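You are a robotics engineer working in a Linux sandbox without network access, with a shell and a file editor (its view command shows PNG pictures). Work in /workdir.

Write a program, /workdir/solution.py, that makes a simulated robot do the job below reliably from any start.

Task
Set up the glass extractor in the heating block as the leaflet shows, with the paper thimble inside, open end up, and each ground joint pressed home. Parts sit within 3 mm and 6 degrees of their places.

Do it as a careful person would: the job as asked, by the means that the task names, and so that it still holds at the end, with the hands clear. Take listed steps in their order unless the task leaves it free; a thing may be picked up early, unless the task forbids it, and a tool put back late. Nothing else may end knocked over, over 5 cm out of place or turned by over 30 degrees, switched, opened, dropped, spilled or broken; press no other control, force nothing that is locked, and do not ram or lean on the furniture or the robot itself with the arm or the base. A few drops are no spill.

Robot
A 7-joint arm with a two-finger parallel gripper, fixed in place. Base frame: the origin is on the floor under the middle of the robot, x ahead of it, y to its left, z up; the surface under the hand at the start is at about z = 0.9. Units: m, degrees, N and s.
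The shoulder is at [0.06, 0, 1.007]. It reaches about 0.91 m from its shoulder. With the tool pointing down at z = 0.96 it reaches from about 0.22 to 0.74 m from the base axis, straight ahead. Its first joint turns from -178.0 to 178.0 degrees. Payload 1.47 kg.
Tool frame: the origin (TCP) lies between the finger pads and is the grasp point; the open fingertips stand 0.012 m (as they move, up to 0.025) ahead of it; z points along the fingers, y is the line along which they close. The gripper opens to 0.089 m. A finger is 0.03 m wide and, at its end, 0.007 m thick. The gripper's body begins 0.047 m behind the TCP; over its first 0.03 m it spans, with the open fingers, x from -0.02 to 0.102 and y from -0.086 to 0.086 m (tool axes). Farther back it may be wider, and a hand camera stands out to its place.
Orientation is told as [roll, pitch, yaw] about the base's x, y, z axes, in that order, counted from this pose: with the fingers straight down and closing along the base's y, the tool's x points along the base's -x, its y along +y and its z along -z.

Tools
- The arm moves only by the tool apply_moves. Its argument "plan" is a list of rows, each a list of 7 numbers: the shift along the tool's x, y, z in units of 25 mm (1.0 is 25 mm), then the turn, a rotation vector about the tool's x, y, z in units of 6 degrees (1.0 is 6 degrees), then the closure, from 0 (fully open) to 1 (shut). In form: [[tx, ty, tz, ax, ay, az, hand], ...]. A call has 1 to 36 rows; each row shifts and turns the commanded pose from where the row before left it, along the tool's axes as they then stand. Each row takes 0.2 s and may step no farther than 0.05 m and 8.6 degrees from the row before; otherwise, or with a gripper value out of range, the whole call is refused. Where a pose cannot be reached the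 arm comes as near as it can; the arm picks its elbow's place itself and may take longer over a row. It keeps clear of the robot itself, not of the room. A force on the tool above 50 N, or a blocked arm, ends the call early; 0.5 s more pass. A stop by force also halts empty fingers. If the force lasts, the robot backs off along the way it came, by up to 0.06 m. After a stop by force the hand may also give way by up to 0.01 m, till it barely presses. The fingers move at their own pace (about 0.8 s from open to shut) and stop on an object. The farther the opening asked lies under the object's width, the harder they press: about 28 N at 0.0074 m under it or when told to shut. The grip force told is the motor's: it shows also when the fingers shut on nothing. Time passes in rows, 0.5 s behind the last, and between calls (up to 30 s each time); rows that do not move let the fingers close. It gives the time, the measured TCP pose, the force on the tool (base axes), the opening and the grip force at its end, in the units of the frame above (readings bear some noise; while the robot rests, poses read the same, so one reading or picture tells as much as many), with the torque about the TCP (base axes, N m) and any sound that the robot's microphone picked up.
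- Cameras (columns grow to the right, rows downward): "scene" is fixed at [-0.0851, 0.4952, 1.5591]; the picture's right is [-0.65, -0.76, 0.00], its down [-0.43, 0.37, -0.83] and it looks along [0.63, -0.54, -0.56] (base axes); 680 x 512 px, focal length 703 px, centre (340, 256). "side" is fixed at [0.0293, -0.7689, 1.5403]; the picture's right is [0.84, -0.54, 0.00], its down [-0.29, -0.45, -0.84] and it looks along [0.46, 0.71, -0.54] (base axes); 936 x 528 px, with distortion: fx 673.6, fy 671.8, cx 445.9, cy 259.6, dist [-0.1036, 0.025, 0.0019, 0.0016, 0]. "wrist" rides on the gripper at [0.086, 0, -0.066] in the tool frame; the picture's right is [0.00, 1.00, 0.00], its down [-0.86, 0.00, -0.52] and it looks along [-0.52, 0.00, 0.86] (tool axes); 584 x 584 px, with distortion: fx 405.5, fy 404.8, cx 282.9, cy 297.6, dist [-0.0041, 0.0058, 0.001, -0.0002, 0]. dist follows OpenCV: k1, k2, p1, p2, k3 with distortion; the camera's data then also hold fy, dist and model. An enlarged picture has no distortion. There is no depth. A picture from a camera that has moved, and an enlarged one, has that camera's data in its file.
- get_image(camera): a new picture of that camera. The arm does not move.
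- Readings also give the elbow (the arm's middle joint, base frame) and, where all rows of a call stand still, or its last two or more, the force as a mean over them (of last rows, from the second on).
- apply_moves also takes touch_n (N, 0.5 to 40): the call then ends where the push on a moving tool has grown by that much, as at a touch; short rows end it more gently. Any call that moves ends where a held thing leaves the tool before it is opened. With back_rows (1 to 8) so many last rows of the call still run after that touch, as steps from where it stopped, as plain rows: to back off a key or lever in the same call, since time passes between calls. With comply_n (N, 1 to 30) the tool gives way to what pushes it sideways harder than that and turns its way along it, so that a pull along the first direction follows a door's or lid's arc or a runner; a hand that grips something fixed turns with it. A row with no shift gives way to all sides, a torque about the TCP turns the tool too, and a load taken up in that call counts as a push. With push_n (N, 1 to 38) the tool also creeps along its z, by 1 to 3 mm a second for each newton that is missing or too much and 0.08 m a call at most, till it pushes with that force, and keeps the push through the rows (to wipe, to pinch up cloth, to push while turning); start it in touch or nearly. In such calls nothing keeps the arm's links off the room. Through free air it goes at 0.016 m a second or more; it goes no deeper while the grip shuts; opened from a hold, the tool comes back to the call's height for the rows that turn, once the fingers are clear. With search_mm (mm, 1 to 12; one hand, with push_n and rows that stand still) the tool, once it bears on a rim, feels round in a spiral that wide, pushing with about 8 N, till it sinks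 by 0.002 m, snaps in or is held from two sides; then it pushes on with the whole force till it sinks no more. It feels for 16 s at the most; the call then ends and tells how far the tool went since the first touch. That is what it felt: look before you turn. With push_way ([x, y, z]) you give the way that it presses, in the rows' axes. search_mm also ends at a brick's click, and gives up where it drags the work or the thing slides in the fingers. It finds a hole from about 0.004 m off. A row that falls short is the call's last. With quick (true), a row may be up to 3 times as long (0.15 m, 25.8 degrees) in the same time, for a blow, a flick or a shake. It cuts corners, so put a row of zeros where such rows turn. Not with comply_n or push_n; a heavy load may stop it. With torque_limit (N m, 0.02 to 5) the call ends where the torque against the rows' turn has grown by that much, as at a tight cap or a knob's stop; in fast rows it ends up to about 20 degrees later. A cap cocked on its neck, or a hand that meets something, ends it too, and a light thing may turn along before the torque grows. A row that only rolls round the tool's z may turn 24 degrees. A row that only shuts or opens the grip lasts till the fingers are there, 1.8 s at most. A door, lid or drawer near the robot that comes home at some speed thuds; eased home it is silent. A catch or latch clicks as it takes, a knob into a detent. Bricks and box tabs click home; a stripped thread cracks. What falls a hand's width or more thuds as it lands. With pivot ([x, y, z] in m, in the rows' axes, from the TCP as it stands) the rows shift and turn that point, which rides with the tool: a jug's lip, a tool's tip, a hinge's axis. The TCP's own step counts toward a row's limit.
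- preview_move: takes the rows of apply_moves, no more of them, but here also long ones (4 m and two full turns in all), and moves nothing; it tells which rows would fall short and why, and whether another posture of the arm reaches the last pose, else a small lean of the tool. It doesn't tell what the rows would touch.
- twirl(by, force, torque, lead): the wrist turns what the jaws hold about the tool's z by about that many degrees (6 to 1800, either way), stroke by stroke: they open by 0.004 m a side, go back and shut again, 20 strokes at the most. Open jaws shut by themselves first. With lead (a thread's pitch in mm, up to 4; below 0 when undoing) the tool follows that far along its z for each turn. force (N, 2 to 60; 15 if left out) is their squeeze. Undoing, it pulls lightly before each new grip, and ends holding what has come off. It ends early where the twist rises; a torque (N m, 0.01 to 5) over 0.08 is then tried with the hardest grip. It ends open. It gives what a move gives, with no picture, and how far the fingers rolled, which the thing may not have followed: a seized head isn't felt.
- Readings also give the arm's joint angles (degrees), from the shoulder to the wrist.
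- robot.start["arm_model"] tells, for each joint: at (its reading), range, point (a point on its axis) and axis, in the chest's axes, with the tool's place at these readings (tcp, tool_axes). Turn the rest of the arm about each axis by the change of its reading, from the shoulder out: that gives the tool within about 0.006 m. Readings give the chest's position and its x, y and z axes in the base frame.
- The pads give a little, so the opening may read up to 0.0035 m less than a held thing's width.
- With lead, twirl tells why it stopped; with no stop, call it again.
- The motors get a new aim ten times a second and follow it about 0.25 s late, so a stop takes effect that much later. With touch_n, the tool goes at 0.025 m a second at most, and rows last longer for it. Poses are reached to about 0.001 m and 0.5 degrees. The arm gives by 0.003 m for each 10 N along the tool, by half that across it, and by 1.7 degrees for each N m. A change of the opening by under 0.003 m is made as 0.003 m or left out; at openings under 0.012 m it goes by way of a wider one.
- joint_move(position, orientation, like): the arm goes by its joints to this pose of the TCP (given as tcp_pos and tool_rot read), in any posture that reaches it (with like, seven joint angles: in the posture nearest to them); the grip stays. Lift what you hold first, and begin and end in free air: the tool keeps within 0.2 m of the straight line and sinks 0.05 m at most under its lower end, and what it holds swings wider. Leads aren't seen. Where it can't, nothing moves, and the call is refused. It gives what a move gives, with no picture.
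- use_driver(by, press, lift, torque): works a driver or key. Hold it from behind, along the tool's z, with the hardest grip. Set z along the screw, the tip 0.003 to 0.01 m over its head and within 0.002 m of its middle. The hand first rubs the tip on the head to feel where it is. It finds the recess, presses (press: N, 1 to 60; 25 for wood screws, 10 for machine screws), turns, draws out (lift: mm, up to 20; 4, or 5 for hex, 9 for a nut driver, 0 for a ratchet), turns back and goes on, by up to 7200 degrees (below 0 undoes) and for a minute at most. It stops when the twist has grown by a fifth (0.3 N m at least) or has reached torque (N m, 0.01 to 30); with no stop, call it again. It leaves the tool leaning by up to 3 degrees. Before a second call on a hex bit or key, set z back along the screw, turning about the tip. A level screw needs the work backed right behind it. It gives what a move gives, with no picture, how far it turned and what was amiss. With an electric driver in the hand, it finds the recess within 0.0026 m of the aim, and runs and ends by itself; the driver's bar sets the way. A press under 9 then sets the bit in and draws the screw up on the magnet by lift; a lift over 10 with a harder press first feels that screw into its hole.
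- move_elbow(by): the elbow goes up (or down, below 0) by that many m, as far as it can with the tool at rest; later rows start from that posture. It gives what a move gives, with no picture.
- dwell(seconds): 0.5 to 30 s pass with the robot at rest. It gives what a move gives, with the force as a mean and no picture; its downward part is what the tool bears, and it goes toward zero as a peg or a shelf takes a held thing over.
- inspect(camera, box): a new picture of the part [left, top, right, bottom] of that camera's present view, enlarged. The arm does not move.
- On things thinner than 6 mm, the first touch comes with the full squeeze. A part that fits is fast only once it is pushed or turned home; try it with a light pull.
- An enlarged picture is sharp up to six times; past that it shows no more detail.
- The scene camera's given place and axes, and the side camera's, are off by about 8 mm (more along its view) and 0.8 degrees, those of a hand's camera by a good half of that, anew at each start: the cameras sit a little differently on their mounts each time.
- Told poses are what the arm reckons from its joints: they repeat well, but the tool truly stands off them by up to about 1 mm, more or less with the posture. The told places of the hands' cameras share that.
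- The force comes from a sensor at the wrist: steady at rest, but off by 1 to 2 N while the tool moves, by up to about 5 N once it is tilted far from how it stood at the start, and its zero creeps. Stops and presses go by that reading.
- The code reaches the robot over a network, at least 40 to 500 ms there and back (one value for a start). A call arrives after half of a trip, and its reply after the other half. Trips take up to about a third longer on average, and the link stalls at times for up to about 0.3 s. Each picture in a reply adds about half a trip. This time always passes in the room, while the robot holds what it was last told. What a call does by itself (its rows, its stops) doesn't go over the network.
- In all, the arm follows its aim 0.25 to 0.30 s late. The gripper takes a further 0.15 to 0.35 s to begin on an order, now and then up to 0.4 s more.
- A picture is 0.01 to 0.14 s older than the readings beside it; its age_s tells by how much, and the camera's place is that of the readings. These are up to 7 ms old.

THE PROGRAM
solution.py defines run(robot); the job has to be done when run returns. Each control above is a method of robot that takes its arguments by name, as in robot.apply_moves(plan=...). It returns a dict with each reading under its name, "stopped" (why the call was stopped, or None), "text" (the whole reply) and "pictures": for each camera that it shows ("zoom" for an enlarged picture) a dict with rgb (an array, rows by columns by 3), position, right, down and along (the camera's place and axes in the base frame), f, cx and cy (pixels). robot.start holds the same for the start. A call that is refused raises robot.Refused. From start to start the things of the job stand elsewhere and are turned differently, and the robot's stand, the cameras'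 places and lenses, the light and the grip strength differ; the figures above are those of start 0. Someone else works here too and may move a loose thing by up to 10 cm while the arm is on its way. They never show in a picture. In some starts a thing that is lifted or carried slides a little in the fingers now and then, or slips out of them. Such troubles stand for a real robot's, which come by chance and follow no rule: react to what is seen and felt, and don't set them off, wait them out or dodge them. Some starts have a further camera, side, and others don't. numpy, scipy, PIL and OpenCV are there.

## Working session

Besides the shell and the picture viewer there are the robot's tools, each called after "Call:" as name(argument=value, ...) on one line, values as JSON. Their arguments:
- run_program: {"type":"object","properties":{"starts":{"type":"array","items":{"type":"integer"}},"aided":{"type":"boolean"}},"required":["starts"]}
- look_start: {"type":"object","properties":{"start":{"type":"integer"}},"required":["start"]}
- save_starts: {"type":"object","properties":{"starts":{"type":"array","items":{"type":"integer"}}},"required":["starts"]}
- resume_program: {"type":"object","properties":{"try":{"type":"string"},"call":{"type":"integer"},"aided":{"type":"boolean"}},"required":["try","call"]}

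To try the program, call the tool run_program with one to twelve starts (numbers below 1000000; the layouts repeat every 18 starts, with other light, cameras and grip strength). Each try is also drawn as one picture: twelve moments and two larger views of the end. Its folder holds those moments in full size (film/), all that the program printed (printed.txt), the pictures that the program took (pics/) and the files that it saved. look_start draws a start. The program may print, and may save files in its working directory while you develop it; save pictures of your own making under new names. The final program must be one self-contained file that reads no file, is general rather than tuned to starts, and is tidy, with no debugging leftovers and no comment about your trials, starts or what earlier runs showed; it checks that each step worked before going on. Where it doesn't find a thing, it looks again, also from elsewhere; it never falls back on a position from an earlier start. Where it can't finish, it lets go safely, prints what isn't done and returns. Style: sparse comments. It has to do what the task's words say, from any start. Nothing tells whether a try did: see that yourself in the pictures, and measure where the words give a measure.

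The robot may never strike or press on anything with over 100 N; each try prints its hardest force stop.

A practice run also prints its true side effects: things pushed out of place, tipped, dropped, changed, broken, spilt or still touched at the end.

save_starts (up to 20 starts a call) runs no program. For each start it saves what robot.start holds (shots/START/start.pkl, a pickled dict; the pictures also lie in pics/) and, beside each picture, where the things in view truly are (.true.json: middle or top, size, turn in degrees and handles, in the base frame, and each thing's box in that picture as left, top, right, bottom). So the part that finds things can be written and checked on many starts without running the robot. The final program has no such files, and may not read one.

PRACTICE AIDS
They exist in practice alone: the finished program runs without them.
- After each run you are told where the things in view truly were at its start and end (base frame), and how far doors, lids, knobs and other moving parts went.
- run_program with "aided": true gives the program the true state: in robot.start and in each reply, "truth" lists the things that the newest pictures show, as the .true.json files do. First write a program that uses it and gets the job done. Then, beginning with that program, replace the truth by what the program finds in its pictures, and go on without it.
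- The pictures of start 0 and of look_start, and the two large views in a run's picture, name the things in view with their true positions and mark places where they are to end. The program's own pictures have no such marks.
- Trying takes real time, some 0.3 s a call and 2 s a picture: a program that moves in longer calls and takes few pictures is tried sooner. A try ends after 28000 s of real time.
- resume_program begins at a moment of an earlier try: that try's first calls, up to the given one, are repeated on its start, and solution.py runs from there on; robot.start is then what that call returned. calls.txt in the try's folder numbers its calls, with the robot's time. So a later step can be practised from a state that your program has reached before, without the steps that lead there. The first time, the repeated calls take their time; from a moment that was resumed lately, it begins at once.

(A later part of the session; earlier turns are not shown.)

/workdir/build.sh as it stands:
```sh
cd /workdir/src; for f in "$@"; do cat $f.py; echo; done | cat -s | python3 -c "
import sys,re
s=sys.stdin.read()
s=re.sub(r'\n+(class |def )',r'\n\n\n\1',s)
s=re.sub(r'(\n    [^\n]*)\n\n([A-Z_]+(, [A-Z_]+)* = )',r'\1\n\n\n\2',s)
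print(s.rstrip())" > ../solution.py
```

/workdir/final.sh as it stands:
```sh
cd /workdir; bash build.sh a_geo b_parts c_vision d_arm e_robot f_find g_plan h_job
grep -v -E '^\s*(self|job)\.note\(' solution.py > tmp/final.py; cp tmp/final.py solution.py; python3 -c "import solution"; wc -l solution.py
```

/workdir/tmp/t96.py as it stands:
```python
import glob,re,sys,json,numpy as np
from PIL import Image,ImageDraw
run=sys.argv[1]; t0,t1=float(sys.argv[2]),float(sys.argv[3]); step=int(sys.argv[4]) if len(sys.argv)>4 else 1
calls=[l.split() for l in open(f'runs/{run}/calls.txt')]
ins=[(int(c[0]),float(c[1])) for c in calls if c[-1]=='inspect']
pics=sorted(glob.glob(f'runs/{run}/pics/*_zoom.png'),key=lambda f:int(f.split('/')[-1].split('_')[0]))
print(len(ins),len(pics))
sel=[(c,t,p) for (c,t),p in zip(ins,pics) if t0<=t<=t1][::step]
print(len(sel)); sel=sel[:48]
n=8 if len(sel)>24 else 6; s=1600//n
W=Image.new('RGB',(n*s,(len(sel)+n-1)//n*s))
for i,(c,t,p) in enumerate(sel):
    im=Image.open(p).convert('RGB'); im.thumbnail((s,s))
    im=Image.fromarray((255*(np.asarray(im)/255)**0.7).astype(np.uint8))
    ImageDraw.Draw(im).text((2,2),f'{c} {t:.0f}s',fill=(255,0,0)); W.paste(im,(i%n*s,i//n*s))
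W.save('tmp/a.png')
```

Call:
run_program(starts=[247,103,100,102,95,213,250,287], aided=true)

```text
start 247: the program ran to its end; ended at 1340 s after 735 calls; force stops 0; side effects: none; picture: runs/053_start247/film.png
truly, at the start (base frame, m): heating block middle [0.472, 0.169, 0.923], turned 10.0 degrees; extraction flask middle [0.574, 0.31, 0.942], turned 86.0 degrees; paper thimble middle [0.491, 0.298, 0.93], turned 27.0 degrees; extractor body middle [0.572, -0.28, 0.918], turned 61.0 degrees; coil condenser middle [0.541, 0.015, 0.915], turned -143.0 degrees; drying tube middle [0.553, -0.195, 0.948], turned -69.0 degrees
truly, at the end (base frame, m): heating block middle [0.472, 0.169, 0.923], turned 10.0 degrees; extraction flask middle [0.471, 0.169, 0.956], turned 71.0 degrees; paper thimble middle [0.471, 0.17, 1.041], turned 5.0 degrees; extractor body middle [0.475, 0.17, 1.037], turned 10.0 degrees; coil condenser middle [0.469, 0.181, 1.135], turned 9.0 degrees; drying tube middle [0.471, 0.169, 1.207], turned 14.0 degrees
truly, parts that move: jet pump knob turns from 0 (shut) to 180 (open) degrees: 0 at the start, 0 to 0 on the way, 0 at the end
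Setback: test: laid down the thimble.
Setback: the thimble slipped out of the fingers.
Setback: test: laid down the drying tube.
Setback: the fingers missed the drying tube.
The extractor is set up.

start 103: the program ran to its end; ended at 1106 s after 662 calls; force stops 0; side effects: none; picture: runs/053_start103/film.png
truly, at the start (base frame, m): heating block middle [0.472, 0.169, 0.923], turned 10.0 degrees; extraction flask middle [0.574, 0.31, 0.942], turned 86.0 degrees; paper thimble middle [0.491, 0.298, 0.93], turned 27.0 degrees; extractor body middle [0.572, -0.28, 0.918], turned 61.0 degrees; coil condenser middle [0.541, 0.015, 0.915], turned -143.0 degrees; drying tube middle [0.553, -0.195, 0.948], turned -69.0 degrees; glassware holder middle [0.524, -0.12, 0.918], turned -69.0 degrees
truly, at the end (base frame, m): heating block middle [0.472, 0.169, 0.923], turned 10.0 degrees; extraction flask middle [0.472, 0.169, 0.956], turned 75.0 degrees; paper thimble middle [0.47, 0.168, 1.041], turned 57.0 degrees; extractor body middle [0.475, 0.17, 1.037], turned 10.0 degrees; coil condenser middle [0.47, 0.181, 1.135], turned 9.0 degrees; drying tube middle [0.472, 0.169, 1.207], turned -168.0 degrees
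truly, parts that move: jet pump knob turns from 0 (shut) to 180 (open) degrees: 0 at the start, 0 to 0 on the way, 0 at the end
Setback: test: laid down the thimble.
Setback: test: laid down the drying tube.
The extractor is set up.

start 100: the program ran to its end; ended at 1165 s after 628 calls; force stops 0; side effects: none; picture: runs/053_start100/film.png
truly, at the start (base frame, m): heating block middle [0.544, 0.027, 0.923], turned -13.0 degrees; extraction flask middle [0.575, 0.197, 0.942], turned -39.0 degrees; paper thimble middle [0.473, 0.182, 0.93], turned -30.0 degrees; extractor body middle [0.383, -0.148, 0.917], turned -13.0 degrees; coil condenser middle [0.485, -0.346, 0.918], turned 69.0 degrees; drying tube middle [0.428, -0.283, 0.948], turned -99.0 degrees; glassware holder middle [0.441, -0.204, 0.918], turned -99.0 degrees
truly, at the end (base frame, m): heating block middle [0.544, 0.027, 0.923], turned -13.0 degrees; extraction flask middle [0.543, 0.026, 0.956], turned -54.0 degrees; paper thimble middle [0.543, 0.027, 1.041], turned -27.0 degrees; extractor body middle [0.547, 0.026, 1.037], turned -14.0 degrees; coil condenser middle [0.546, 0.039, 1.135], turned -14.0 degrees; drying tube middle [0.543, 0.026, 1.207], turned -130.0 degrees; glassware holder middle [0.441, -0.203, 0.918], turned -99.0 degrees
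Setback: test: laid down the thimble.
Setback: test: laid down the drying tube.
The extractor is set up.

start 102: the program ran to its end; ended at 959 s after 612 calls; force stops 0; side effects: none; picture: runs/053_start102/film.png
truly, at the start (base frame, m): heating block middle [0.538, 0.044, 0.923], turned -129.0 degrees; extraction flask middle [0.612, 0.22, 0.942], turned -130.0 degrees; paper thimble middle [0.489, 0.353, 0.93], turned -126.0 degrees; extractor body middle [0.594, -0.3, 0.918], turned 139.0 degrees; coil condenser middle [0.46, -0.175, 0.915], turned 40.0 degrees; drying tube middle [0.514, -0.32, 0.948], turned -105.0 degrees
truly, at the end (base frame, m): heating block middle [0.538, 0.044, 0.923], turned -129.0 degrees; extraction flask middle [0.538, 0.044, 0.956], turned -145.0 degrees; paper thimble middle [0.537, 0.045, 1.041], turned 77.0 degrees; extractor body middle [0.535, 0.041, 1.037], turned -128.0 degrees; coil condenser middle [0.548, 0.037, 1.135], turned -128.0 degrees; drying tube middle [0.538, 0.044, 1.207], turned -26.0 degrees
truly, parts that move: jet pump knob turns from 0 (shut) to 180 (open) degrees: 0 at the start, 0 to 0 on the way, 0 at the end
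Setback: test: laid down the thimble.
Setback: test: laid down the drying tube.
The extractor is set up.

start 95: the program ran to its end; ended at 1022 s after 604 calls; force stops 0; side effects: none; picture: runs/053_start95/film.png
truly, at the start (base frame, m): heating block middle [0.411, -0.041, 0.923], turned 151.0 degrees; extraction flask middle [0.548, -0.099, 0.942], turned -138.0 degrees; paper thimble middle [0.457, 0.121, 0.93], turned 85.0 degrees; extractor body middle [0.38, -0.384, 0.918], turned 156.0 degrees; coil condenser middle [0.364, -0.235, 0.915], turned 118.0 degrees; drying tube middle [0.527, -0.408, 0.948], turned -100.0 degrees; glassware holder middle [0.541, -0.329, 0.918], turned -100.0 degrees
truly, at the end (base frame, m): heating block middle [0.411, -0.041, 0.923], turned 151.0 degrees; extraction flask middle [0.41, -0.041, 0.956], turned -126.0 degrees; paper thimble middle [0.412, -0.042, 1.041], turned 123.0 degrees; extractor body middle [0.407, -0.039, 1.037], turned 148.0 degrees; coil condenser middle [0.404, -0.052, 1.135], turned 150.0 degrees; drying tube middle [0.41, -0.041, 1.207], turned -91.0 degrees
Setback: test: laid down the thimble.
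Setback: test: laid down the drying tube.
The extractor is set up.

start 213: the program ran to its end; ended at 1309 s after 659 calls; force stops 0; side effects: none; picture: runs/053_start213/film.png
truly, at the start (base frame, m): heating block middle [0.515, 0.009, 0.923], turned 72.0 degrees; extraction flask middle [0.534, 0.189, 0.942], turned 147.0 degrees; paper thimble middle [0.663, 0.21, 0.93], turned -98.0 degrees; extractor body middle [0.672, -0.136, 0.918], turned -142.0 degrees; coil condenser middle [0.699, -0.015, 0.919], turned 147.0 degrees; drying tube middle [0.603, -0.346, 0.948], turned -91.0 degrees
truly, at the end (base frame, m): heating block middle [0.515, 0.009, 0.923], turned 72.0 degrees; extraction flask middle [0.516, 0.01, 0.956], turned 132.0 degrees; paper thimble middle [0.516, 0.011, 1.041], turned 64.0 degrees; extractor body middle [0.517, 0.013, 1.037], turned 72.0 degrees; coil condenser middle [0.504, 0.014, 1.135], turned 72.0 degrees; drying tube middle [0.516, 0.01, 1.207], turned -42.0 degrees
Setback: test: laid down the thimble.
Setback: test: laid down the drying tube.
The extractor is set up.

start 250: the program ran to its end; ended at 1025 s after 622 calls; force stops 0; side effects: none; picture: runs/053_start250/film.png
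truly, at the start (base frame, m): heating block middle [0.571, 0.134, 0.923], turned 169.0 degrees; extraction flask middle [0.542, 0.268, 0.942], turned -25.0 degrees; paper thimble middle [0.412, 0.108, 0.93], turned 155.0 degrees; extractor body middle [0.438, -0.008, 0.918], turned -74.0 degrees; coil condenser middle [0.654, -0.165, 0.915], turned -13.0 degrees; drying tube middle [0.55, -0.21, 0.948], turned -90.0 degrees; glassware holder middle [0.55, -0.13, 0.918], turned -90.0 degrees
truly, at the end (base frame, m): heating block middle [0.571, 0.134, 0.923], turned 169.0 degrees; extraction flask middle [0.57, 0.134, 0.956], turned -44.0 degrees; paper thimble middle [0.57, 0.133, 1.041], turned 164.0 degrees; extractor body middle [0.566, 0.135, 1.037], turned 167.0 degrees; coil condenser middle [0.567, 0.122, 1.135], turned 165.0 degrees; drying tube middle [0.57, 0.134, 1.207], turned 168.0 degrees
truly, parts that move: jet pump knob turns from 0 (shut) to 180 (open) degrees: 0 at the start, 0 to 0 on the way, 0 at the end
Setback: test: laid down the thimble.
Setback: test: laid down the drying tube.
The extractor is set up.

start 287: the program ran to its end; ended at 1002 s after 634 calls; force stops 0; side effects: none; picture: runs/053_start287/film.png
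truly, at the start (base frame, m): heating block middle [0.646, 0.152, 0.923], turned -145.0 degrees; extraction flask middle [0.459, -0.092, 0.942], turned -151.0 degrees; paper thimble middle [0.606, 0.28, 0.93], turned 29.0 degrees; extractor body middle [0.512, 0.255, 0.918], turned 66.0 degrees; coil condenser middle [0.693, 0.027, 0.916], turned -49.0 degrees; drying tube middle [0.587, -0.208, 0.948], turned -95.0 degrees
truly, at the end (base frame, m): heating block middle [0.646, 0.152, 0.923], turned -145.0 degrees; extraction flask middle [0.645, 0.153, 0.956], turned -121.0 degrees; paper thimble middle [0.644, 0.153, 1.041], turned 58.0 degrees; extractor body middle [0.642, 0.15, 1.037], turned -145.0 degrees; coil condenser middle [0.652, 0.142, 1.135], turned -145.0 degrees; drying tube middle [0.645, 0.153, 1.207], turned 29.0 degrees
Setback: test: laid down the thimble.
Setback: test: laid down the drying tube.
The extractor is set up.
```

```bash
cd /workdir && for n in 250 95; do echo == $n; grep -E 'confirm (block|body|condenser)|calibrated|trouble|move (body|condenser)|snap' runs/053_start$n/log.txt | cut -c1-110 | tail -32; done; echo; grep -B8 -A3 'fingers missed' runs/053_start247/log.txt | cut -c1-150; for f in runs/053_*/log.txt; do grep -E 'move (thimble|tube)' $f | awk '{printf "%s:%s ", substr($5,1,2), $NF}'; echo; done
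```

```text
== 250
7 t60 p20 calibrated block e[-0.6  0.9  0.5] dyaw 0.5 tilt 0.0/0 0
9 t78 p24 confirm body e[ 0.2  0.4 -0.3] dyaw 0.6 tilt 89.8/89 1.58
10 t88 p26 confirm condenser e[0.5 0.5 0.6] dyaw -2.1 tilt 89.5/90 1.61
22 t170 p49 confirm body e[ 0.4  0.9 -0.2] dyaw 0.3 tilt 89.4/89 1.65
23 t170 p49 move body  a75v s117 w41 c3.0 to [ 0.55  -0.044  0.914]
28 t225 p60 confirm body e[-0.2  0.5  0.5] dyaw -0.7 tilt 0.0/0 2.11
29 t225 p60 move body  a0v s120 w41 c1.4 to [0.57  0.135 0.977]
   #154 push_n=22 z 1.0986 F [-1.1, -1.5, 18.0] M [-0.11, 0.17, 0.01] w 0.0405 27.80 heard: snap
33 t274 p68 confirm body e[-0.3  0.3  0.5] dyaw 0.2 tilt 0.0/0 2.07
36 t330 p71 trouble block  test: laid down the thimble
37 t344 p73 confirm block e[-0.6  1.1  0.5] dyaw 0.5 tilt 0.0/0 1.99
39 t398 p83 confirm body e[-0.4  0.3  0.5] dyaw 0.2 tilt 0.0/0 2.07
40 t405 p85 confirm condenser e[0.2 0.5 0.1] dyaw -1.4 tilt 89.6/90 2.01
56 t558 p124 confirm condenser e[ 0.1  0.6 -0.1] dyaw 1.6 tilt 90.4/90 2.33
57 t558 p124 move condenser  a60^ s68 w38 c4.4 to [ 0.55  -0.129  0.914]
62 t608 p135 confirm condenser e[0.  0.7 1. ] dyaw 0.2 tilt 0.0/0 2.19
63 t608 p135 move condenser  a15^ s131 w22 c2.0 to [0.57  0.136 1.075]
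67 t659 p143 confirm condenser e[-0.2  0.5 -1. ] dyaw -0.3 tilt 0.0/0 2.19
68 t659 p143 move condenser  a15^ s131 w22 c1.7 to [0.569 0.136 1.075]
   #408 push_n=22 z 1.2043 F [1.1, -0.9, 17.3] M [0.16, -0.03, 0.09] w 0.0211 27.90 heard: snap
70 t700 p148 confirm condenser e[-0.   0.3 -0. ] dyaw 0.7 tilt 0.0/0 1.96
71 t733 p152 confirm body e[-0.8  0.5  0.5] dyaw -0.5 tilt 0.0/0 1.45
74 t786 p155 trouble block  test: laid down the drying tube
75 t799 p157 confirm block e[-0.7  0.8  0.5] dyaw 0.0 tilt 0.0/0 1.78
77 t860 p167 confirm condenser e[-0.7  0.5 -0. ] dyaw 0.4 tilt 0.0/0 2.04
   #595 push_n=22 z 1.2356 F [0.4, -1.3, 18.1] M [0.12, 0.11, 0.04] w 0.0260 27.30 heard: snap
91 t1017 p204 confirm condenser e[-0.8  0.6 -0. ] dyaw 0.2 tilt 0.0/0 1.84
== 95
7 t59 p20 calibrated block e[-1.1  0.1 -0.6] dyaw -0.5 tilt 0.0/0 0
9 t75 p24 confirm body e[-0.7 -0.2 -1.4] dyaw -0.1 tilt 89.6/89 1.38
10 t86 p26 confirm condenser e[-1.4 -0.8 -2. ] dyaw -1.3 tilt 89.6/90 1.95
24 t233 p67 confirm body e[-1.1 -1.1 -0.3] dyaw -0.4 tilt 88.9/89 1.42
25 t233 p67 move body  a75^ s117 w41 c2.4 to [ 0.555 -0.246  0.913]
30 t289 p78 confirm body e[-1.3 -0.5 -0.6] dyaw 0.7 tilt 0.0/0 1.87
31 t289 p78 move body  a0v s120 w41 c1.4 to [ 0.41  -0.041  0.976]
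   #183 push_n=22 z 1.0962 F [-2.1, 0.6, 19.4] M [0.12, 0.2, 0.0] w 0.0404 28.00 heard: snap
35 t338 p86 confirm body e[-0.9 -0.5 -0.6] dyaw 0.4 tilt 0.0/0 1.74
38 t391 p89 trouble block  test: laid down the thimble
39 t405 p91 confirm block e[-1.4 -0.2 -0.6] dyaw -0.5 tilt 0.0/0 1.91
41 t449 p101 confirm body e[-1.  -0.6 -0.6] dyaw 1.0 tilt 0.0/0 1.78
42 t462 p103 confirm condenser e[-1.2 -0.5 -2.2] dyaw 0.1 tilt 90.2/90 2.33
58 t616 p142 confirm condenser e[-1.3 -0.8 -0.9] dyaw 0.4 tilt 90.2/90 2.03
59 t616 p142 move condenser  a75^ s64 w38 c3.3 to [ 0.539 -0.33   0.913]
64 t672 p153 confirm condenser e[-1.1 -0.5 -0.1] dyaw -0.3 tilt 0.0/0 2.13
65 t672 p153 move condenser  a0v s127 w22 c1.6 to [ 0.41  -0.042  1.074]
69 t715 p161 confirm condenser e[-1.2  0.1 -2.1] dyaw 0.3 tilt 0.0/0 2.35
70 t715 p161 move condenser  a0v s127 w22 c1.3 to [ 0.41  -0.041  1.074]
   #433 push_n=22 z 1.2020 F [-0.2, 0.1, 19.9] M [0.02, -0.05, -0.03] w 0.0216 28.00 heard: snap
72 t753 p166 confirm condenser e[-0.3 -0.1 -1.1] dyaw 0.0 tilt 0.0/0 2.41
73 t776 p170 confirm body e[-0.1 -1.1 -0.6] dyaw -2.8 tilt 0.0/0 1.23
76 t819 p173 trouble block  test: laid down the drying tube
77 t832 p175 confirm block e[-1.2  0.5 -0.6] dyaw 0.0 tilt 0.0/0 1.80
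79 t862 p181 confirm condenser e[-0.9 -0.1 -1.1] dyaw -0.5 tilt 0.0/0 2.35
   #581 push_n=22 z 1.2310 F [-1.0, -0.4, 20.1] M [0.0, 0.14, -0.02] w 0.0256 27.30 heard: snap
93 t1011 p218 confirm condenser e[-0.9  0.1 -1.1] dyaw -0.4 tilt 0.0/0 1.96

89 t974 p179 confirm block e[ 0.3 -0.8 -0.6] dyaw -0.5 tilt 0.0/0 1.88
90 t984 p181 confirm holder e[ 0.5 -0.7 -0.6] dyaw -0.3 tilt 0.0/0 2.32
91 t1004 p185 confirm condenser e[ 0.5  0.1 -1.1] dyaw -0.2 tilt 0.0/0 2.23
92 t1022 p201 candidate tube e[-0.4 -0.5 -0.4] tilt 89.9/90 0.59 [5.9 5.5 3.1 2.  1.7 1.6]
93 t1055 p203 confirm tube e[-0.2 -0.6 -0.2] tilt 89.3/90 1.40
94 t1055 p203 move tube  a135^ s1 w26 c17.9 tight to [0.566 0.227 0.912]
95 t1074 p204 hover tube e[-0.2 -0.6 -0.2] tilt 89.3/90 0.59
   #581 z 0.9371 F [0.2, -1.2, 3.7] M [0.11, 0.13, 0.08] w 0.0128 27.40
96 t1084 p204 trouble block  the fingers missed the drying tube
97 t1098 p206 confirm block e[ 0.1 -0.5 -0.6] dyaw -0.0 tilt 0.0/0 1.85
98 t1112 p208 confirm holder e[ 0.6 -0.7 -0.6] dyaw -0.3 tilt 0.0/0 2.23
99 t1131 p212 confirm condenser e[ 0.4 -0.1 -1.1] dyaw 0.2 tilt 0.0/0 2.71
th:0.899] th:1.055] tu:] tu:1.178] 
th:0.899] th:1.055] tu:] tu:1.178] 
th:0.899] th:1.055] tu:] tu:1.178] 
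th:] th:1.056] tu:0.921] tu:1.179] 
th:0.899] th:0.899] th:1.055] tu:0.912] tu:0.912] tu:] tu:1.178] 
th:] th:1.056] tu:0.921] tu:1.179] 
th:] th:1.056] tu:0.921] tu:1.179] 
th:0.899] th:1.055] tu:] tu:1.178] 
```

```bash
cd /workdir && bash final.sh && cp solution.py tmp/final_v3.py && diff tmp/final_v2.py solution.py; awk 'length>120' solution.py | wc -l; python3 -m pyflakes solution.py 2>&1 | head
```

```text
1719 solution.py
730a731,735
> def empty(opening):
>     """The hand with the gap between its fingertips filled, so that it straddles nothing."""
>     return np.vstack([hand(opening), [(0, y * opening, tips_ahead(opening) - 0.015, 0.015) for y in (-0.25, 0, 0.25)]])
> 
> 
818c823
<         return loaded(self.held, self.in_hand, self.held_width) if self.held else hand(self.opening)
---
>         return loaded(self.held, self.in_hand, self.held_width) if self.held else empty(self.opening)
918c923
<                                          0.11 + span * np.array([1.1, 1.6]))
---
>                                          0.11 + span * np.array([1.1, 1.6, 2.3]))
1378,1381c1383,1386
<         """Free places to lie, best with the top towards the robot; across is the part's way that stays level."""
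<         spots, costs = self.free_spots(part, 5)
<         spot, turn = grid(np.arange(len(spots)), wrap(circle(12)))
<         axis = heading(azimuth(spots[spot]) + np.pi + turn)
---
>         """Free places to lie, best where the part can be stood up from; across is its way that stays level."""
>         spots, costs = self.free_spots(part, 7)
>         spot, turn = grid(np.arange(len(spots)), circle(12))
>         axis = heading(turn)
1385c1390,1396
<         return Places(goals, costs[spot] + 0.5 * np.abs(turn), 0.0, 0.05)
---
>         holds, widths, poor = side_grips(part, goals[0])
>         slanting = np.flatnonzero((np.abs(holds[:, 2, 2] + 0.7) < 0.1) & (holds[:, 2, 3] > 0.025))
>         goal, hold = grid(np.arange(len(goals)), slanting[np.argsort(poor[slanting])[:40]])
>         taking = self.handling(goals[goal] @ holds[hold], widths[hold], 0.008, 0.05, part)[0] + poor[hold]
>         onward = np.full(len(goals), 20.0)
>         np.minimum.at(onward, goal, taking)
>         return Places(goals, costs[spot] + onward, 0.0, 0.05)
1427,1428c1438,1440
<         score = climb(part, T[None], views, np.array([2, 1.4, 1]) * MM)[1][0]
<         if score < 0.12:
---
>         model = part if upright(T) else part.fallen
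>         score = climb(model, T[None], views, np.array([2, 1.4, 1]) * MM)[1][0]
>         if score < (0.12 if model is part else 0.22):
0
python3.13: No module named pyflakes
```

Call:
run_program(starts=[104,105,106,107,108,109,110,111,112,113,114,115])

```text
start 104: the program ran to its end; ended at 717 s after 407 calls; force stops 0; side effects: none; picture: runs/054_start104/film.png
truly, at the start (base frame, m): heating block middle [0.447, 0.194, 0.923], turned -146.0 degrees; extraction flask middle [0.634, 0.401, 0.942], turned 114.0 degrees; paper thimble middle [0.572, 0.032, 0.93], turned -74.0 degrees; extractor body middle [0.385, -0.161, 0.918], turned 4.0 degrees; coil condenser middle [0.374, -0.04, 0.92], turned 17.0 degrees; drying tube middle [0.454, -0.162, 0.948], turned -89.0 degrees
truly, at the end (base frame, m): heating block middle [0.447, 0.194, 0.923], turned -146.0 degrees; extraction flask middle [0.446, 0.195, 0.956], turned 99.0 degrees; paper thimble middle [0.447, 0.194, 1.041], turned -47.0 degrees; extractor body middle [0.443, 0.193, 1.037], turned -146.0 degrees; coil condenser middle [0.453, 0.184, 1.135], turned -146.0 degrees; drying tube middle [0.446, 0.195, 1.207], turned -45.0 degrees
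The extractor is set up.

start 105: the program ran to its end; ended at 906 s after 535 calls; force stops 0; side effects: none; picture: runs/054_start105/film.png
truly, at the start (base frame, m): heating block middle [0.515, 0.009, 0.923], turned 72.0 degrees; extraction flask middle [0.534, 0.189, 0.942], turned 147.0 degrees; paper thimble middle [0.663, 0.21, 0.93], turned -98.0 degrees; extractor body middle [0.672, -0.136, 0.918], turned -142.0 degrees; coil condenser middle [0.699, -0.015, 0.919], turned 147.0 degrees; drying tube middle [0.603, -0.346, 0.948], turned -91.0 degrees; glassware holder middle [0.604, -0.266, 0.918], turned -91.0 degrees
truly, at the end (base frame, m): heating block middle [0.515, 0.009, 0.923], turned 72.0 degrees; extraction flask middle [0.516, 0.009, 0.956], turned 132.0 degrees; paper thimble middle [0.514, 0.01, 1.041], turned -88.0 degrees; extractor body middle [0.517, 0.012, 1.037], turned 71.0 degrees; coil condenser middle [0.504, 0.013, 1.135], turned 72.0 degrees; drying tube middle [0.516, 0.009, 1.207], turned -61.0 degrees
Setback: the condenser slipped out of the fingers.
Setback: the condenser slipped out of the fingers.
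The extractor is set up.

start 106: the program ran to its end; ended at 790 s after 467 calls; force stops 0; side effects: none; picture: runs/054_start106/film.png
truly, at the start (base frame, m): heating block middle [0.571, 0.134, 0.923], turned 169.0 degrees; extraction flask middle [0.542, 0.268, 0.942], turned -25.0 degrees; paper thimble middle [0.412, 0.108, 0.93], turned 155.0 degrees; extractor body middle [0.438, -0.008, 0.918], turned -74.0 degrees; coil condenser middle [0.654, -0.165, 0.915], turned -13.0 degrees; drying tube middle [0.55, -0.21, 0.948], turned -90.0 degrees
truly, at the end (base frame, m): heating block middle [0.571, 0.134, 0.923], turned 169.0 degrees; extraction flask middle [0.57, 0.134, 0.956], turned -41.0 degrees; paper thimble middle [0.57, 0.133, 1.041], turned 165.0 degrees; extractor body middle [0.567, 0.134, 1.037], turned 168.0 degrees; coil condenser middle [0.568, 0.121, 1.135], turned 168.0 degrees; drying tube middle [0.57, 0.134, 1.207], turned -45.0 degrees
truly, parts that move: jet pump knob turns from 0 (shut) to 180 (open) degrees: 0 at the start, 0 to 0 on the way, 0 at the end
Setback: the extractor body slipped out of the fingers.
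The extractor is set up.

start 107: the program ran to its end; ended at 611 s after 395 calls; force stops 0; side effects: none; picture: runs/054_start107/film.png
truly, at the start (base frame, m): heating block middle [0.646, 0.152, 0.923], turned -145.0 degrees; extraction flask middle [0.459, -0.092, 0.942], turned -151.0 degrees; paper thimble middle [0.606, 0.28, 0.93], turned 29.0 degrees; extractor body middle [0.512, 0.255, 0.918], turned 66.0 degrees; coil condenser middle [0.693, 0.027, 0.916], turned -49.0 degrees; drying tube middle [0.587, -0.208, 0.948], turned -95.0 degrees; glassware holder middle [0.595, -0.128, 0.918], turned -95.0 degrees
truly, at the end (base frame, m): heating block middle [0.646, 0.152, 0.923], turned -145.0 degrees; extraction flask middle [0.645, 0.152, 0.956], turned -120.0 degrees; paper thimble middle [0.647, 0.153, 1.041], turned 23.0 degrees; extractor body middle [0.642, 0.15, 1.037], turned -145.0 degrees; coil condenser middle [0.652, 0.142, 1.135], turned -146.0 degrees; drying tube middle [0.645, 0.152, 1.207], turned -5.0 degrees
The extractor is set up.

start 108: the program ran to its end; ended at 720 s after 425 calls; force stops 0; side effects: none; picture: runs/054_start108/film.png
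truly, at the start (base frame, m): heating block middle [0.53, -0.064, 0.923], turned -91.0 degrees; extraction flask middle [0.454, 0.128, 0.942], turned 47.0 degrees; paper thimble middle [0.341, 0.145, 0.93], turned -100.0 degrees; extractor body middle [0.625, -0.334, 0.918], turned 114.0 degrees; coil condenser middle [0.404, -0.078, 0.915], turned 15.0 degrees; drying tube middle [0.521, -0.375, 0.948], turned -101.0 degrees; leaflet middle [0.733, 0.06, 1.033], turned -90.0 degrees
truly, at the end (base frame, m): heating block middle [0.53, -0.064, 0.923], turned -91.0 degrees; extraction flask middle [0.53, -0.064, 0.956], turned 18.0 degrees; paper thimble middle [0.53, -0.064, 1.041], turned -134.0 degrees; extractor body middle [0.53, -0.067, 1.037], turned -89.0 degrees; coil condenser middle [0.543, -0.064, 1.135], turned -90.0 degrees; drying tube middle [0.53, -0.064, 1.207], turned -71.0 degrees
truly, parts that move: bench tap knob turns from 0 (shut) to 180 (open) degrees: 0 at the start, 0 to 0 on the way, 0 at the end
The extractor is set up.

start 109: the program ran to its end; ended at 614 s after 369 calls; force stops 0; side effects: none; picture: runs/054_start109/film.png
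truly, at the start (base frame, m): heating block middle [0.476, -0.062, 0.923], turned 96.0 degrees; extraction flask middle [0.554, 0.327, 0.942], turned -40.0 degrees; paper thimble middle [0.54, 0.185, 0.93], turned 21.0 degrees; extractor body middle [0.628, 0.094, 0.918], turned -32.0 degrees; coil condenser middle [0.522, 0.051, 0.915], turned -48.0 degrees; drying tube middle [0.617, -0.258, 0.948], turned -85.0 degrees; glassware holder middle [0.609, -0.178, 0.918], turned -85.0 degrees
truly, at the end (base frame, m): heating block middle [0.476, -0.062, 0.923], turned 96.0 degrees; extraction flask middle [0.476, -0.062, 0.956], turned -85.0 degrees; paper thimble middle [0.477, -0.062, 1.041], turned -7.0 degrees; extractor body middle [0.476, -0.059, 1.037], turned 95.0 degrees; coil condenser middle [0.464, -0.063, 1.135], turned 95.0 degrees; drying tube middle [0.476, -0.062, 1.207], turned -70.0 degrees
truly, parts that move: jet pump knob turns from 0 (shut) to 180 (open) degrees: 0 at the start, 0 to 0 on the way, 0 at the end
The extractor is set up.

start 110: the program ran to its end; ended at 2429 s after 1583 calls; force stops 0; side effects: none; picture: runs/054_start110/film.png
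truly, at the start (base frame, m): heating block middle [0.469, -0.04, 0.923], turned -84.0 degrees; extraction flask middle [0.552, 0.178, 0.942], turned 158.0 degrees; paper thimble middle [0.609, 0.048, 0.93], turned 4.0 degrees; extractor body middle [0.681, -0.066, 0.918], turned 8.0 degrees; coil condenser middle [0.69, -0.261, 0.915], turned -14.0 degrees; drying tube middle [0.595, -0.239, 0.948], turned -90.0 degrees; glassware holder middle [0.595, -0.159, 0.918], turned -90.0 degrees
truly, at the end (base frame, m): heating block middle [0.469, -0.04, 0.923], turned -84.0 degrees; extraction flask middle [0.469, -0.04, 0.956], turned 118.0 degrees; paper thimble middle [0.609, 0.048, 0.93], turned 4.0 degrees; extractor body middle [0.557, 0.138, 0.918], turned -180.0 degrees; coil condenser middle [0.69, -0.261, 0.915], turned -14.0 degrees; drying tube middle [0.594, -0.383, 0.913], turned 103.0 degrees
truly, parts that move: jet pump knob turns from 0 (shut) to 180 (open) degrees: 0 at the start, 0 to 0 on the way, 0 at the end
Setback: the flask slipped out of the fingers.
Setback: the extractor body slipped out of the fingers.
Setback: the extractor body slipped out of the fingers.
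Setback: the extractor body has slid too far in the fingers.
Setback: the extractor body does not go into its place.
Setback: the extractor body does not go into its place.
Setback: the extractor body does not go into its place.
Setback: the extractor body does not go into its place.
Setback: the extractor body does not go into its place.
Setback: the extractor body does not go into its place.
Setback: the extractor body does not go into its place.
Setback: the extractor body does not go into its place.
Not done: the extractor body is not in its place; the thimble is not in its place; the condenser is not in its place; the drying tube is not in its place.

start 111: the program ran to its end; ended at 646 s after 399 calls; force stops 0; side effects: none; picture: runs/054_start111/film.png
truly, at the start (base frame, m): heating block middle [0.372, -0.404, 0.923], turned -107.0 degrees; extraction flask middle [0.46, -0.251, 0.942], turned 115.0 degrees; paper thimble middle [0.563, -0.326, 0.93], turned 175.0 degrees; extractor body middle [0.114, -0.769, 0.918], turned -58.0 degrees; coil condenser middle [-0.015, -0.675, 0.915], turned -74.0 degrees; drying tube middle [0.072, -0.691, 0.948], turned -155.0 degrees
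truly, at the end (base frame, m): heating block middle [0.372, -0.404, 0.923], turned -107.0 degrees; extraction flask middle [0.372, -0.405, 0.956], turned 100.0 degrees; paper thimble middle [0.373, -0.404, 1.041], turned 156.0 degrees; extractor body middle [0.371, -0.409, 1.037], turned -107.0 degrees; coil condenser middle [0.384, -0.409, 1.135], turned -108.0 degrees; drying tube middle [0.372, -0.405, 1.207], turned -125.0 degrees
truly, parts that move: jet pump knob turns from 0 (shut) to 180 (open) degrees: 0 at the start, 0 to 0 on the way, 0 at the end
The extractor is set up.

start 112: the program ran to its end; ended at 862 s after 497 calls; force stops 0; side effects: none; picture: runs/054_start112/film.png
truly, at the start (base frame, m): heating block middle [0.412, -0.156, 0.923], turned -95.0 degrees; extraction flask middle [0.541, 0.031, 0.942], turned -99.0 degrees; paper thimble middle [0.597, 0.161, 0.93], turned -41.0 degrees; extractor body middle [0.526, 0.147, 0.918], turned 179.0 degrees; coil condenser middle [0.638, -0.112, 0.915], turned -3.0 degrees; drying tube middle [0.538, -0.292, 0.948], turned -93.0 degrees; glassware holder middle [0.543, -0.212, 0.918], turned -93.0 degrees
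truly, at the end (base frame, m): heating block middle [0.412, -0.156, 0.923], turned -95.0 degrees; extraction flask middle [0.412, -0.155, 0.956], turned -129.0 degrees; paper thimble middle [0.412, -0.153, 1.041], turned -83.0 degrees; extractor body middle [0.412, -0.159, 1.037], turned -96.0 degrees; coil condenser middle [0.425, -0.156, 1.135], turned -95.0 degrees; drying tube middle [0.412, -0.155, 1.207], turned -74.0 degrees
Setback: the extractor body slipped out of the fingers.
The extractor is set up.

start 113: the program ran to its end; ended at 690 s after 452 calls; force stops 0; side effects: none; picture: runs/054_start113/film.png
truly, at the start (base frame, m): heating block middle [0.411, -0.041, 0.923], turned 151.0 degrees; extraction flask middle [0.548, -0.099, 0.942], turned -138.0 degrees; paper thimble middle [0.457, 0.121, 0.93], turned 85.0 degrees; extractor body middle [0.38, -0.384, 0.918], turned 156.0 degrees; coil condenser middle [0.364, -0.235, 0.915], turned 118.0 degrees; drying tube middle [0.527, -0.408, 0.948], turned -100.0 degrees; glassware holder middle [0.541, -0.329, 0.918], turned -100.0 degrees
truly, at the end (base frame, m): heating block middle [0.411, -0.041, 0.923], turned 151.0 degrees; extraction flask middle [0.411, -0.04, 0.956], turned -138.0 degrees; paper thimble middle [0.412, -0.039, 1.041], turned 70.0 degrees; extractor body middle [0.408, -0.038, 1.037], turned 151.0 degrees; coil condenser middle [0.405, -0.051, 1.135], turned 150.0 degrees; drying tube middle [0.411, -0.04, 1.207], turned -69.0 degrees
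Setback: the condenser slipped out of the fingers.
The extractor is set up.

start 114: the program ran to its end; ended at 655 s after 381 calls; force stops 0; side effects: none; picture: runs/054_start114/film.png
truly, at the start (base frame, m): heating block middle [0.497, 0.103, 0.923], turned 101.0 degrees; extraction flask middle [0.429, 0.26, 0.942], turned -133.0 degrees; paper thimble middle [0.369, 0.138, 0.93], turned 6.0 degrees; extractor body middle [0.397, -0.286, 0.918], turned 133.0 degrees; coil condenser middle [0.307, -0.262, 0.923], turned -5.0 degrees; drying tube middle [0.371, -0.211, 0.948], turned -82.0 degrees; glassware holder middle [0.36, -0.131, 0.918], turned -82.0 degrees
truly, at the end (base frame, m): heating block middle [0.497, 0.103, 0.923], turned 101.0 degrees; extraction flask middle [0.497, 0.102, 0.956], turned -148.0 degrees; paper thimble middle [0.497, 0.1, 1.041], turned -13.0 degrees; extractor body middle [0.496, 0.105, 1.037], turned 101.0 degrees; coil condenser middle [0.485, 0.099, 1.135], turned 102.0 degrees; drying tube middle [0.497, 0.102, 1.207], turned -36.0 degrees
The extractor is set up.

start 115: the program ran to its end; ended at 821 s after 496 calls; force stops 0; side effects: none; picture: runs/054_start115/film.png
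truly, at the start (base frame, m): heating block middle [0.503, 0.036, 0.923], turned 116.0 degrees; extraction flask middle [0.536, 0.162, 0.942], turned -3.0 degrees; paper thimble middle [0.606, 0.219, 0.93], turned 70.0 degrees; extractor body middle [0.46, -0.125, 0.918], turned 150.0 degrees; coil condenser middle [0.454, -0.206, 0.929], turned -86.0 degrees; drying tube middle [0.576, -0.292, 0.948], turned -93.0 degrees; glassware holder middle [0.58, -0.213, 0.918], turned -93.0 degrees
truly, at the end (base frame, m): heating block middle [0.503, 0.036, 0.923], turned 116.0 degrees; extraction flask middle [0.503, 0.036, 0.956], turned -18.0 degrees; paper thimble middle [0.501, 0.035, 1.041], turned 48.0 degrees; extractor body middle [0.501, 0.039, 1.037], turned 116.0 degrees; coil condenser middle [0.492, 0.03, 1.135], turned 116.0 degrees; drying tube middle [0.503, 0.036, 1.207], turned -61.0 degrees
truly, parts that move: jet pump knob turns from 0 (shut) to 180 (open) degrees: 0 at the start, 0 to 0 on the way, 0 at the end
Setback: the condenser slipped out of the fingers.
The extractor is set up.
```

View /workdir/runs/054_start110/film.png

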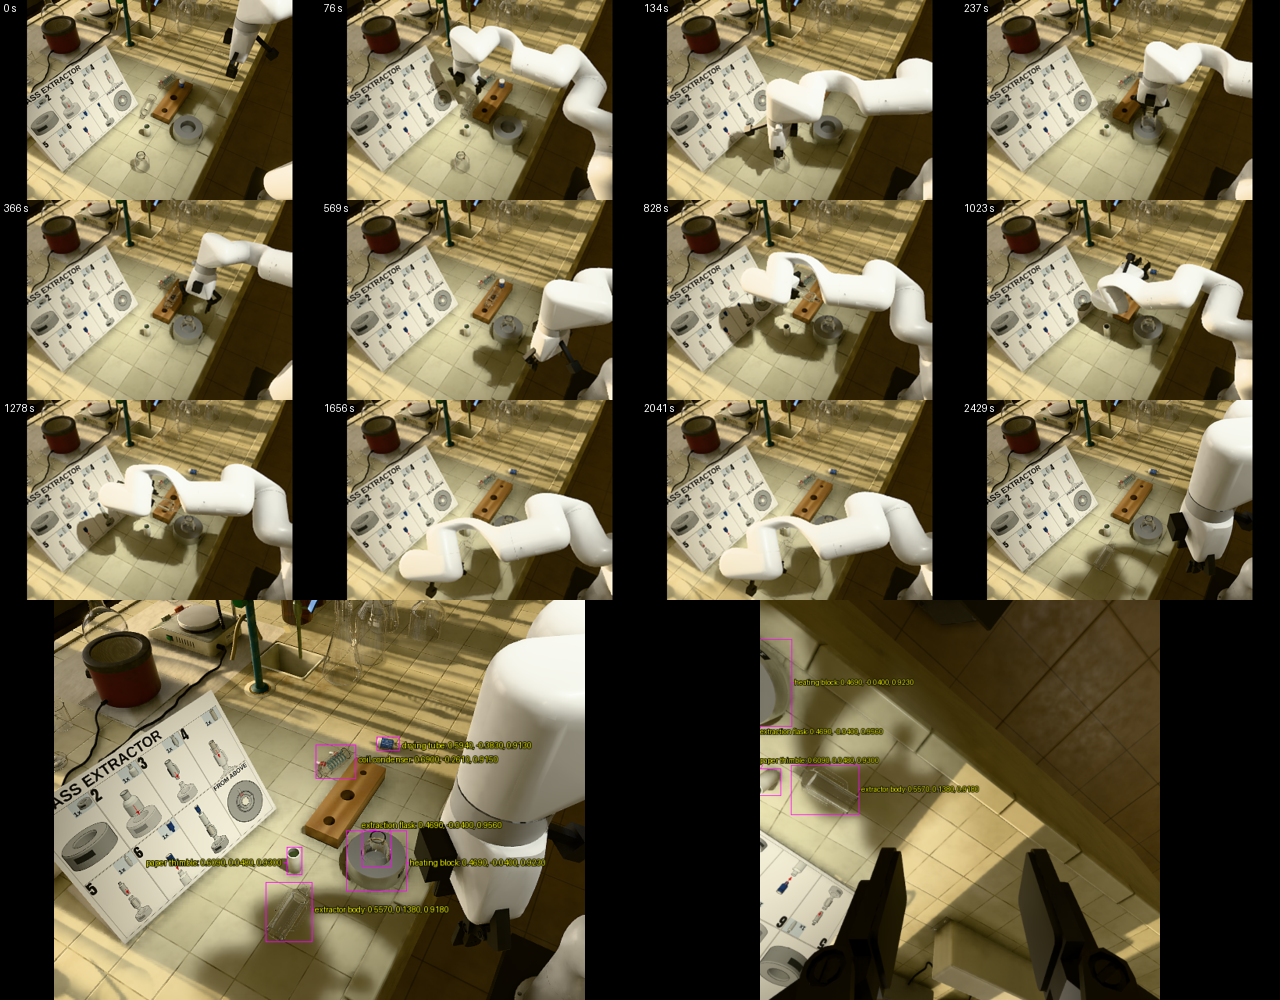

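```bash
cd /workdir && awk '$NF!="inspect" && $NF!="joint_move"{printf "%s:%d:%s ", $1,$2,substr($NF,1,1)}' runs/054_start110/calls.txt | cut -c1-2200
```

```text
66:133:a 69:137:a 70:140:a 71:142:a 72:143:a 73:146:d 74:148:a 118:221:a 121:224:a 122:227:a 123:229:a 124:231:a 129:236:a 133:239:a 134:242:a 135:244:a 136:246:a 137:248:a 149:270:a 152:273:a 153:276:a 154:278:a 155:280:a 163:289:a 167:292:a 168:294:a 169:295:a 170:296:a 174:300:a 175:303:a 176:305:a 177:306:a 178:308:a 191:332:a 197:341:a 198:343:a 199:345:a 200:347:a 202:350:d 203:352:a 268:460:a 271:465:a 272:467:a 273:470:a 274:471:a 275:473:d 276:476:a 478:792:a 481:795:a 482:798:a 483:800:a 484:802:a 492:811:a 496:815:a 497:816:a 498:817:a 499:818:a 503:822:a 508:832:a 512:836:a 513:837:a 514:839:a 515:840:a 516:843:a 562:921:a 565:925:a 566:928:a 567:929:a 568:931:a 576:942:a 580:946:a 581:948:a 582:949:a 583:950:a 587:954:a 591:958:a 592:959:a 593:960:a 594:961:a 595:963:a 596:964:a 597:965:a 598:967:a 599:968:a 600:969:a 601:971:a 602:972:a 603:973:a 604:975:a 605:976:a 606:977:a 607:979:a 608:980:a 609:981:a 613:985:a 617:989:a 618:990:a 619:991:a 620:992:a 621:994:a 622:995:a 623:996:a 624:998:a 625:999:a 626:1000:a 627:1002:a 628:1003:a 629:1003:a 630:1005:a 631:1006:a 632:1007:a 633:1009:a 634:1010:a 635:1011:a 636:1013:a 637:1014:a 638:1015:a 639:1017:a 640:1018:a 641:1019:a 642:1021:a 643:1022:a 644:1023:a 649:1033:a 653:1037:a 654:1039:a 655:1041:a 656:1042:a 657:1044:a 729:1179:a 732:1183:a 733:1185:a 734:1188:a 735:1190:a 742:1200:a 746:1204:a 747:1206:a 748:1207:a 749:1208:a 753:1211:a 754:1213:a 755:1214:a 756:1215:a 757:1217:a 758:1218:a 759:1219:a 760:1221:a 761:1222:a 762:1223:a 763:1225:a 764:1226:a 765:1227:a 766:1229:a 767:1230:a 768:1231:a 769:1233:a 770:1234:a 771:1235:a 775:1238:a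 776:1240:a 777:1241:a 778:1242:a 779:1244:a 780:1245:a 781:1246:a 782:1248:a 783:1249:a 784:1250:a 785:1252:a 786:1253:a 787:1254:a 788:1256:a 789:1257:a 790:1258:a 791:1260:a 792:1261:a 793:1262:a 794:1263:a 795:1265:a 796:1265:a 797:1267:a 798:1268:a 799:1269:a 800:1271:a 801:1272:a 802:1273:a 806:1282:a 810:1286:a 811:1287:a 812:1289:a 813:1291:a 814:1293:a 856:1369:a 859:1373:a 860:1375:a 861:1377:a 862:1379:a 869:1389:a 873:1392:a 874:1394:a 875:1395:a 876:1396:a 880:1400:a 881:1401:a 882:1402:a 883:1403:a 884:1405:a 885:1406:a 886:1407:a 887:1409:a 8
```

```bash
cd /workdir && python3 tmp/t96.py 054_start110 785 990 1
```

```text
509 509
51
```

View /workdir/tmp/a.png

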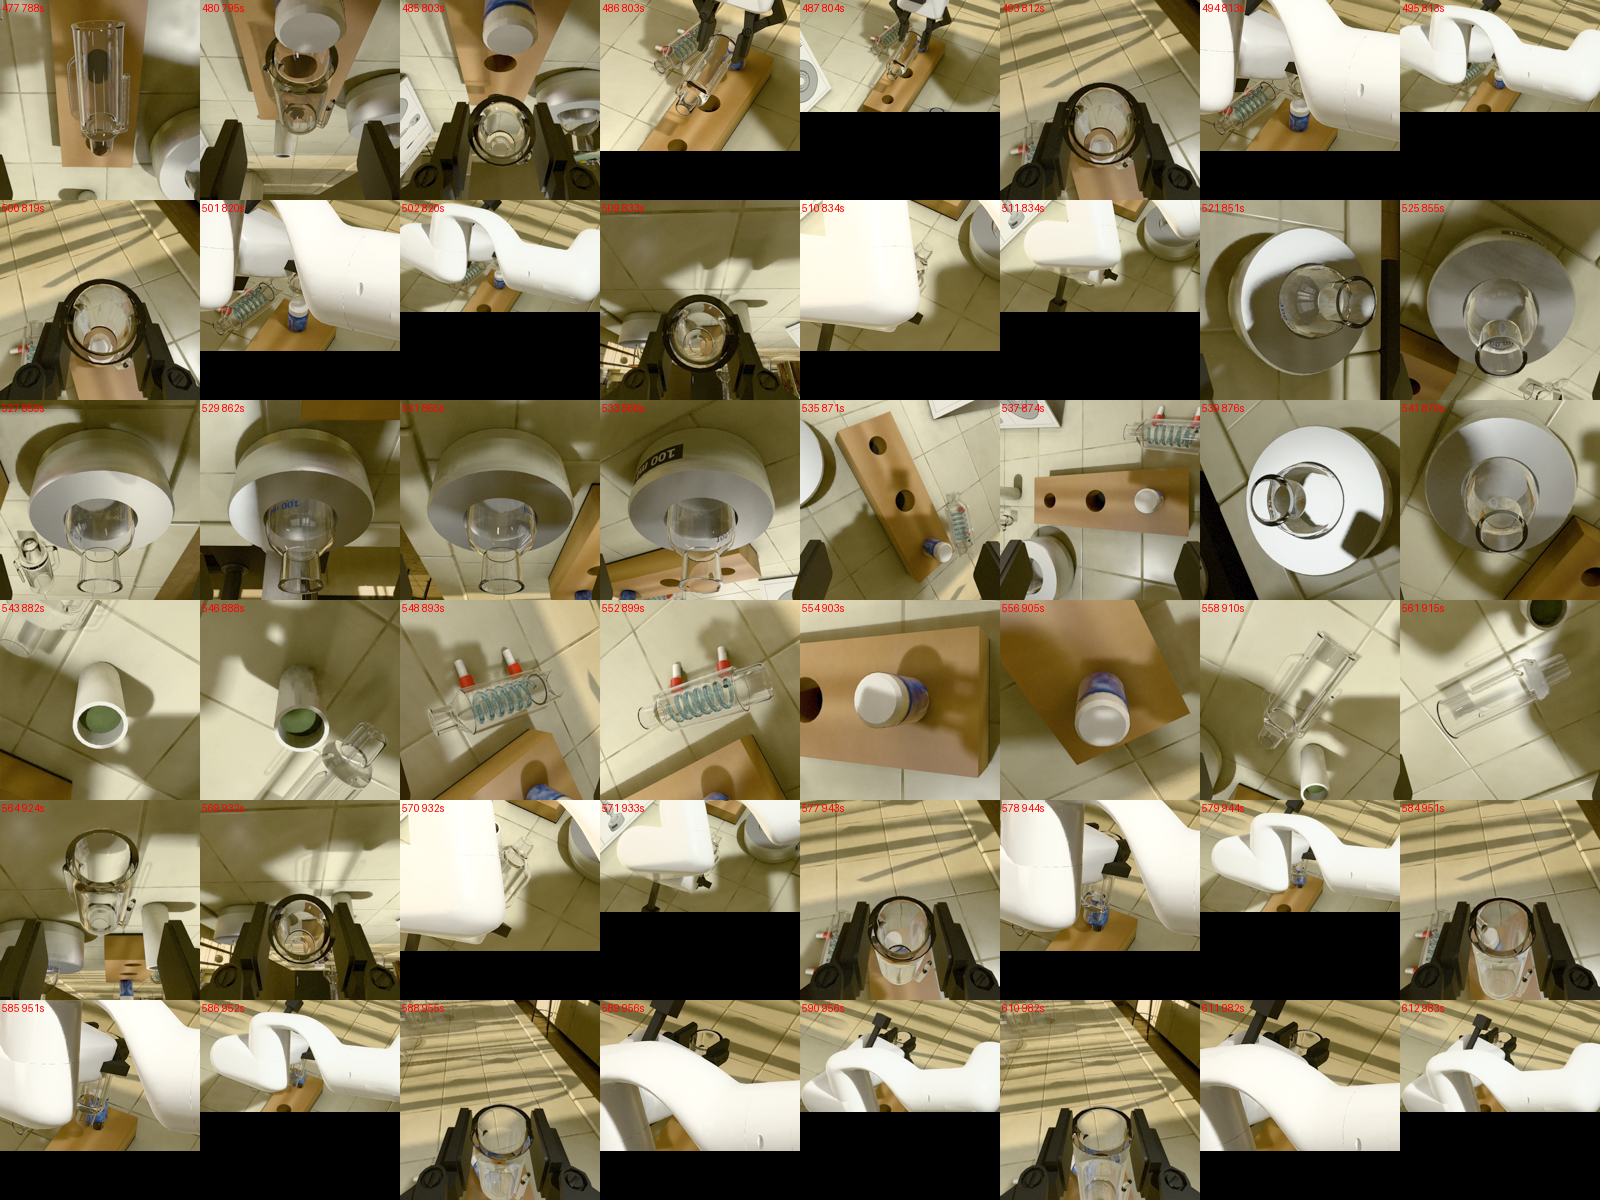

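```bash
cd /workdir && python3 - <<'E'
s=open('tmp/t96.py').read()
s=s.replace("print(len(sel)); sel=sel[:48]","print(len(sel)); sel=sel[:int(sys.argv[5]) if len(sys.argv)>5 else 48]").replace("n=8 if len(sel)>24 else 6","n=12 if len(sel)>48 else 8 if len(sel)>24 else 6")
open('tmp/t96.py','w').write(s)
E
python3 tmp/t96.py 054_start110 288 640 1 108
```

```text
509 509
90
```

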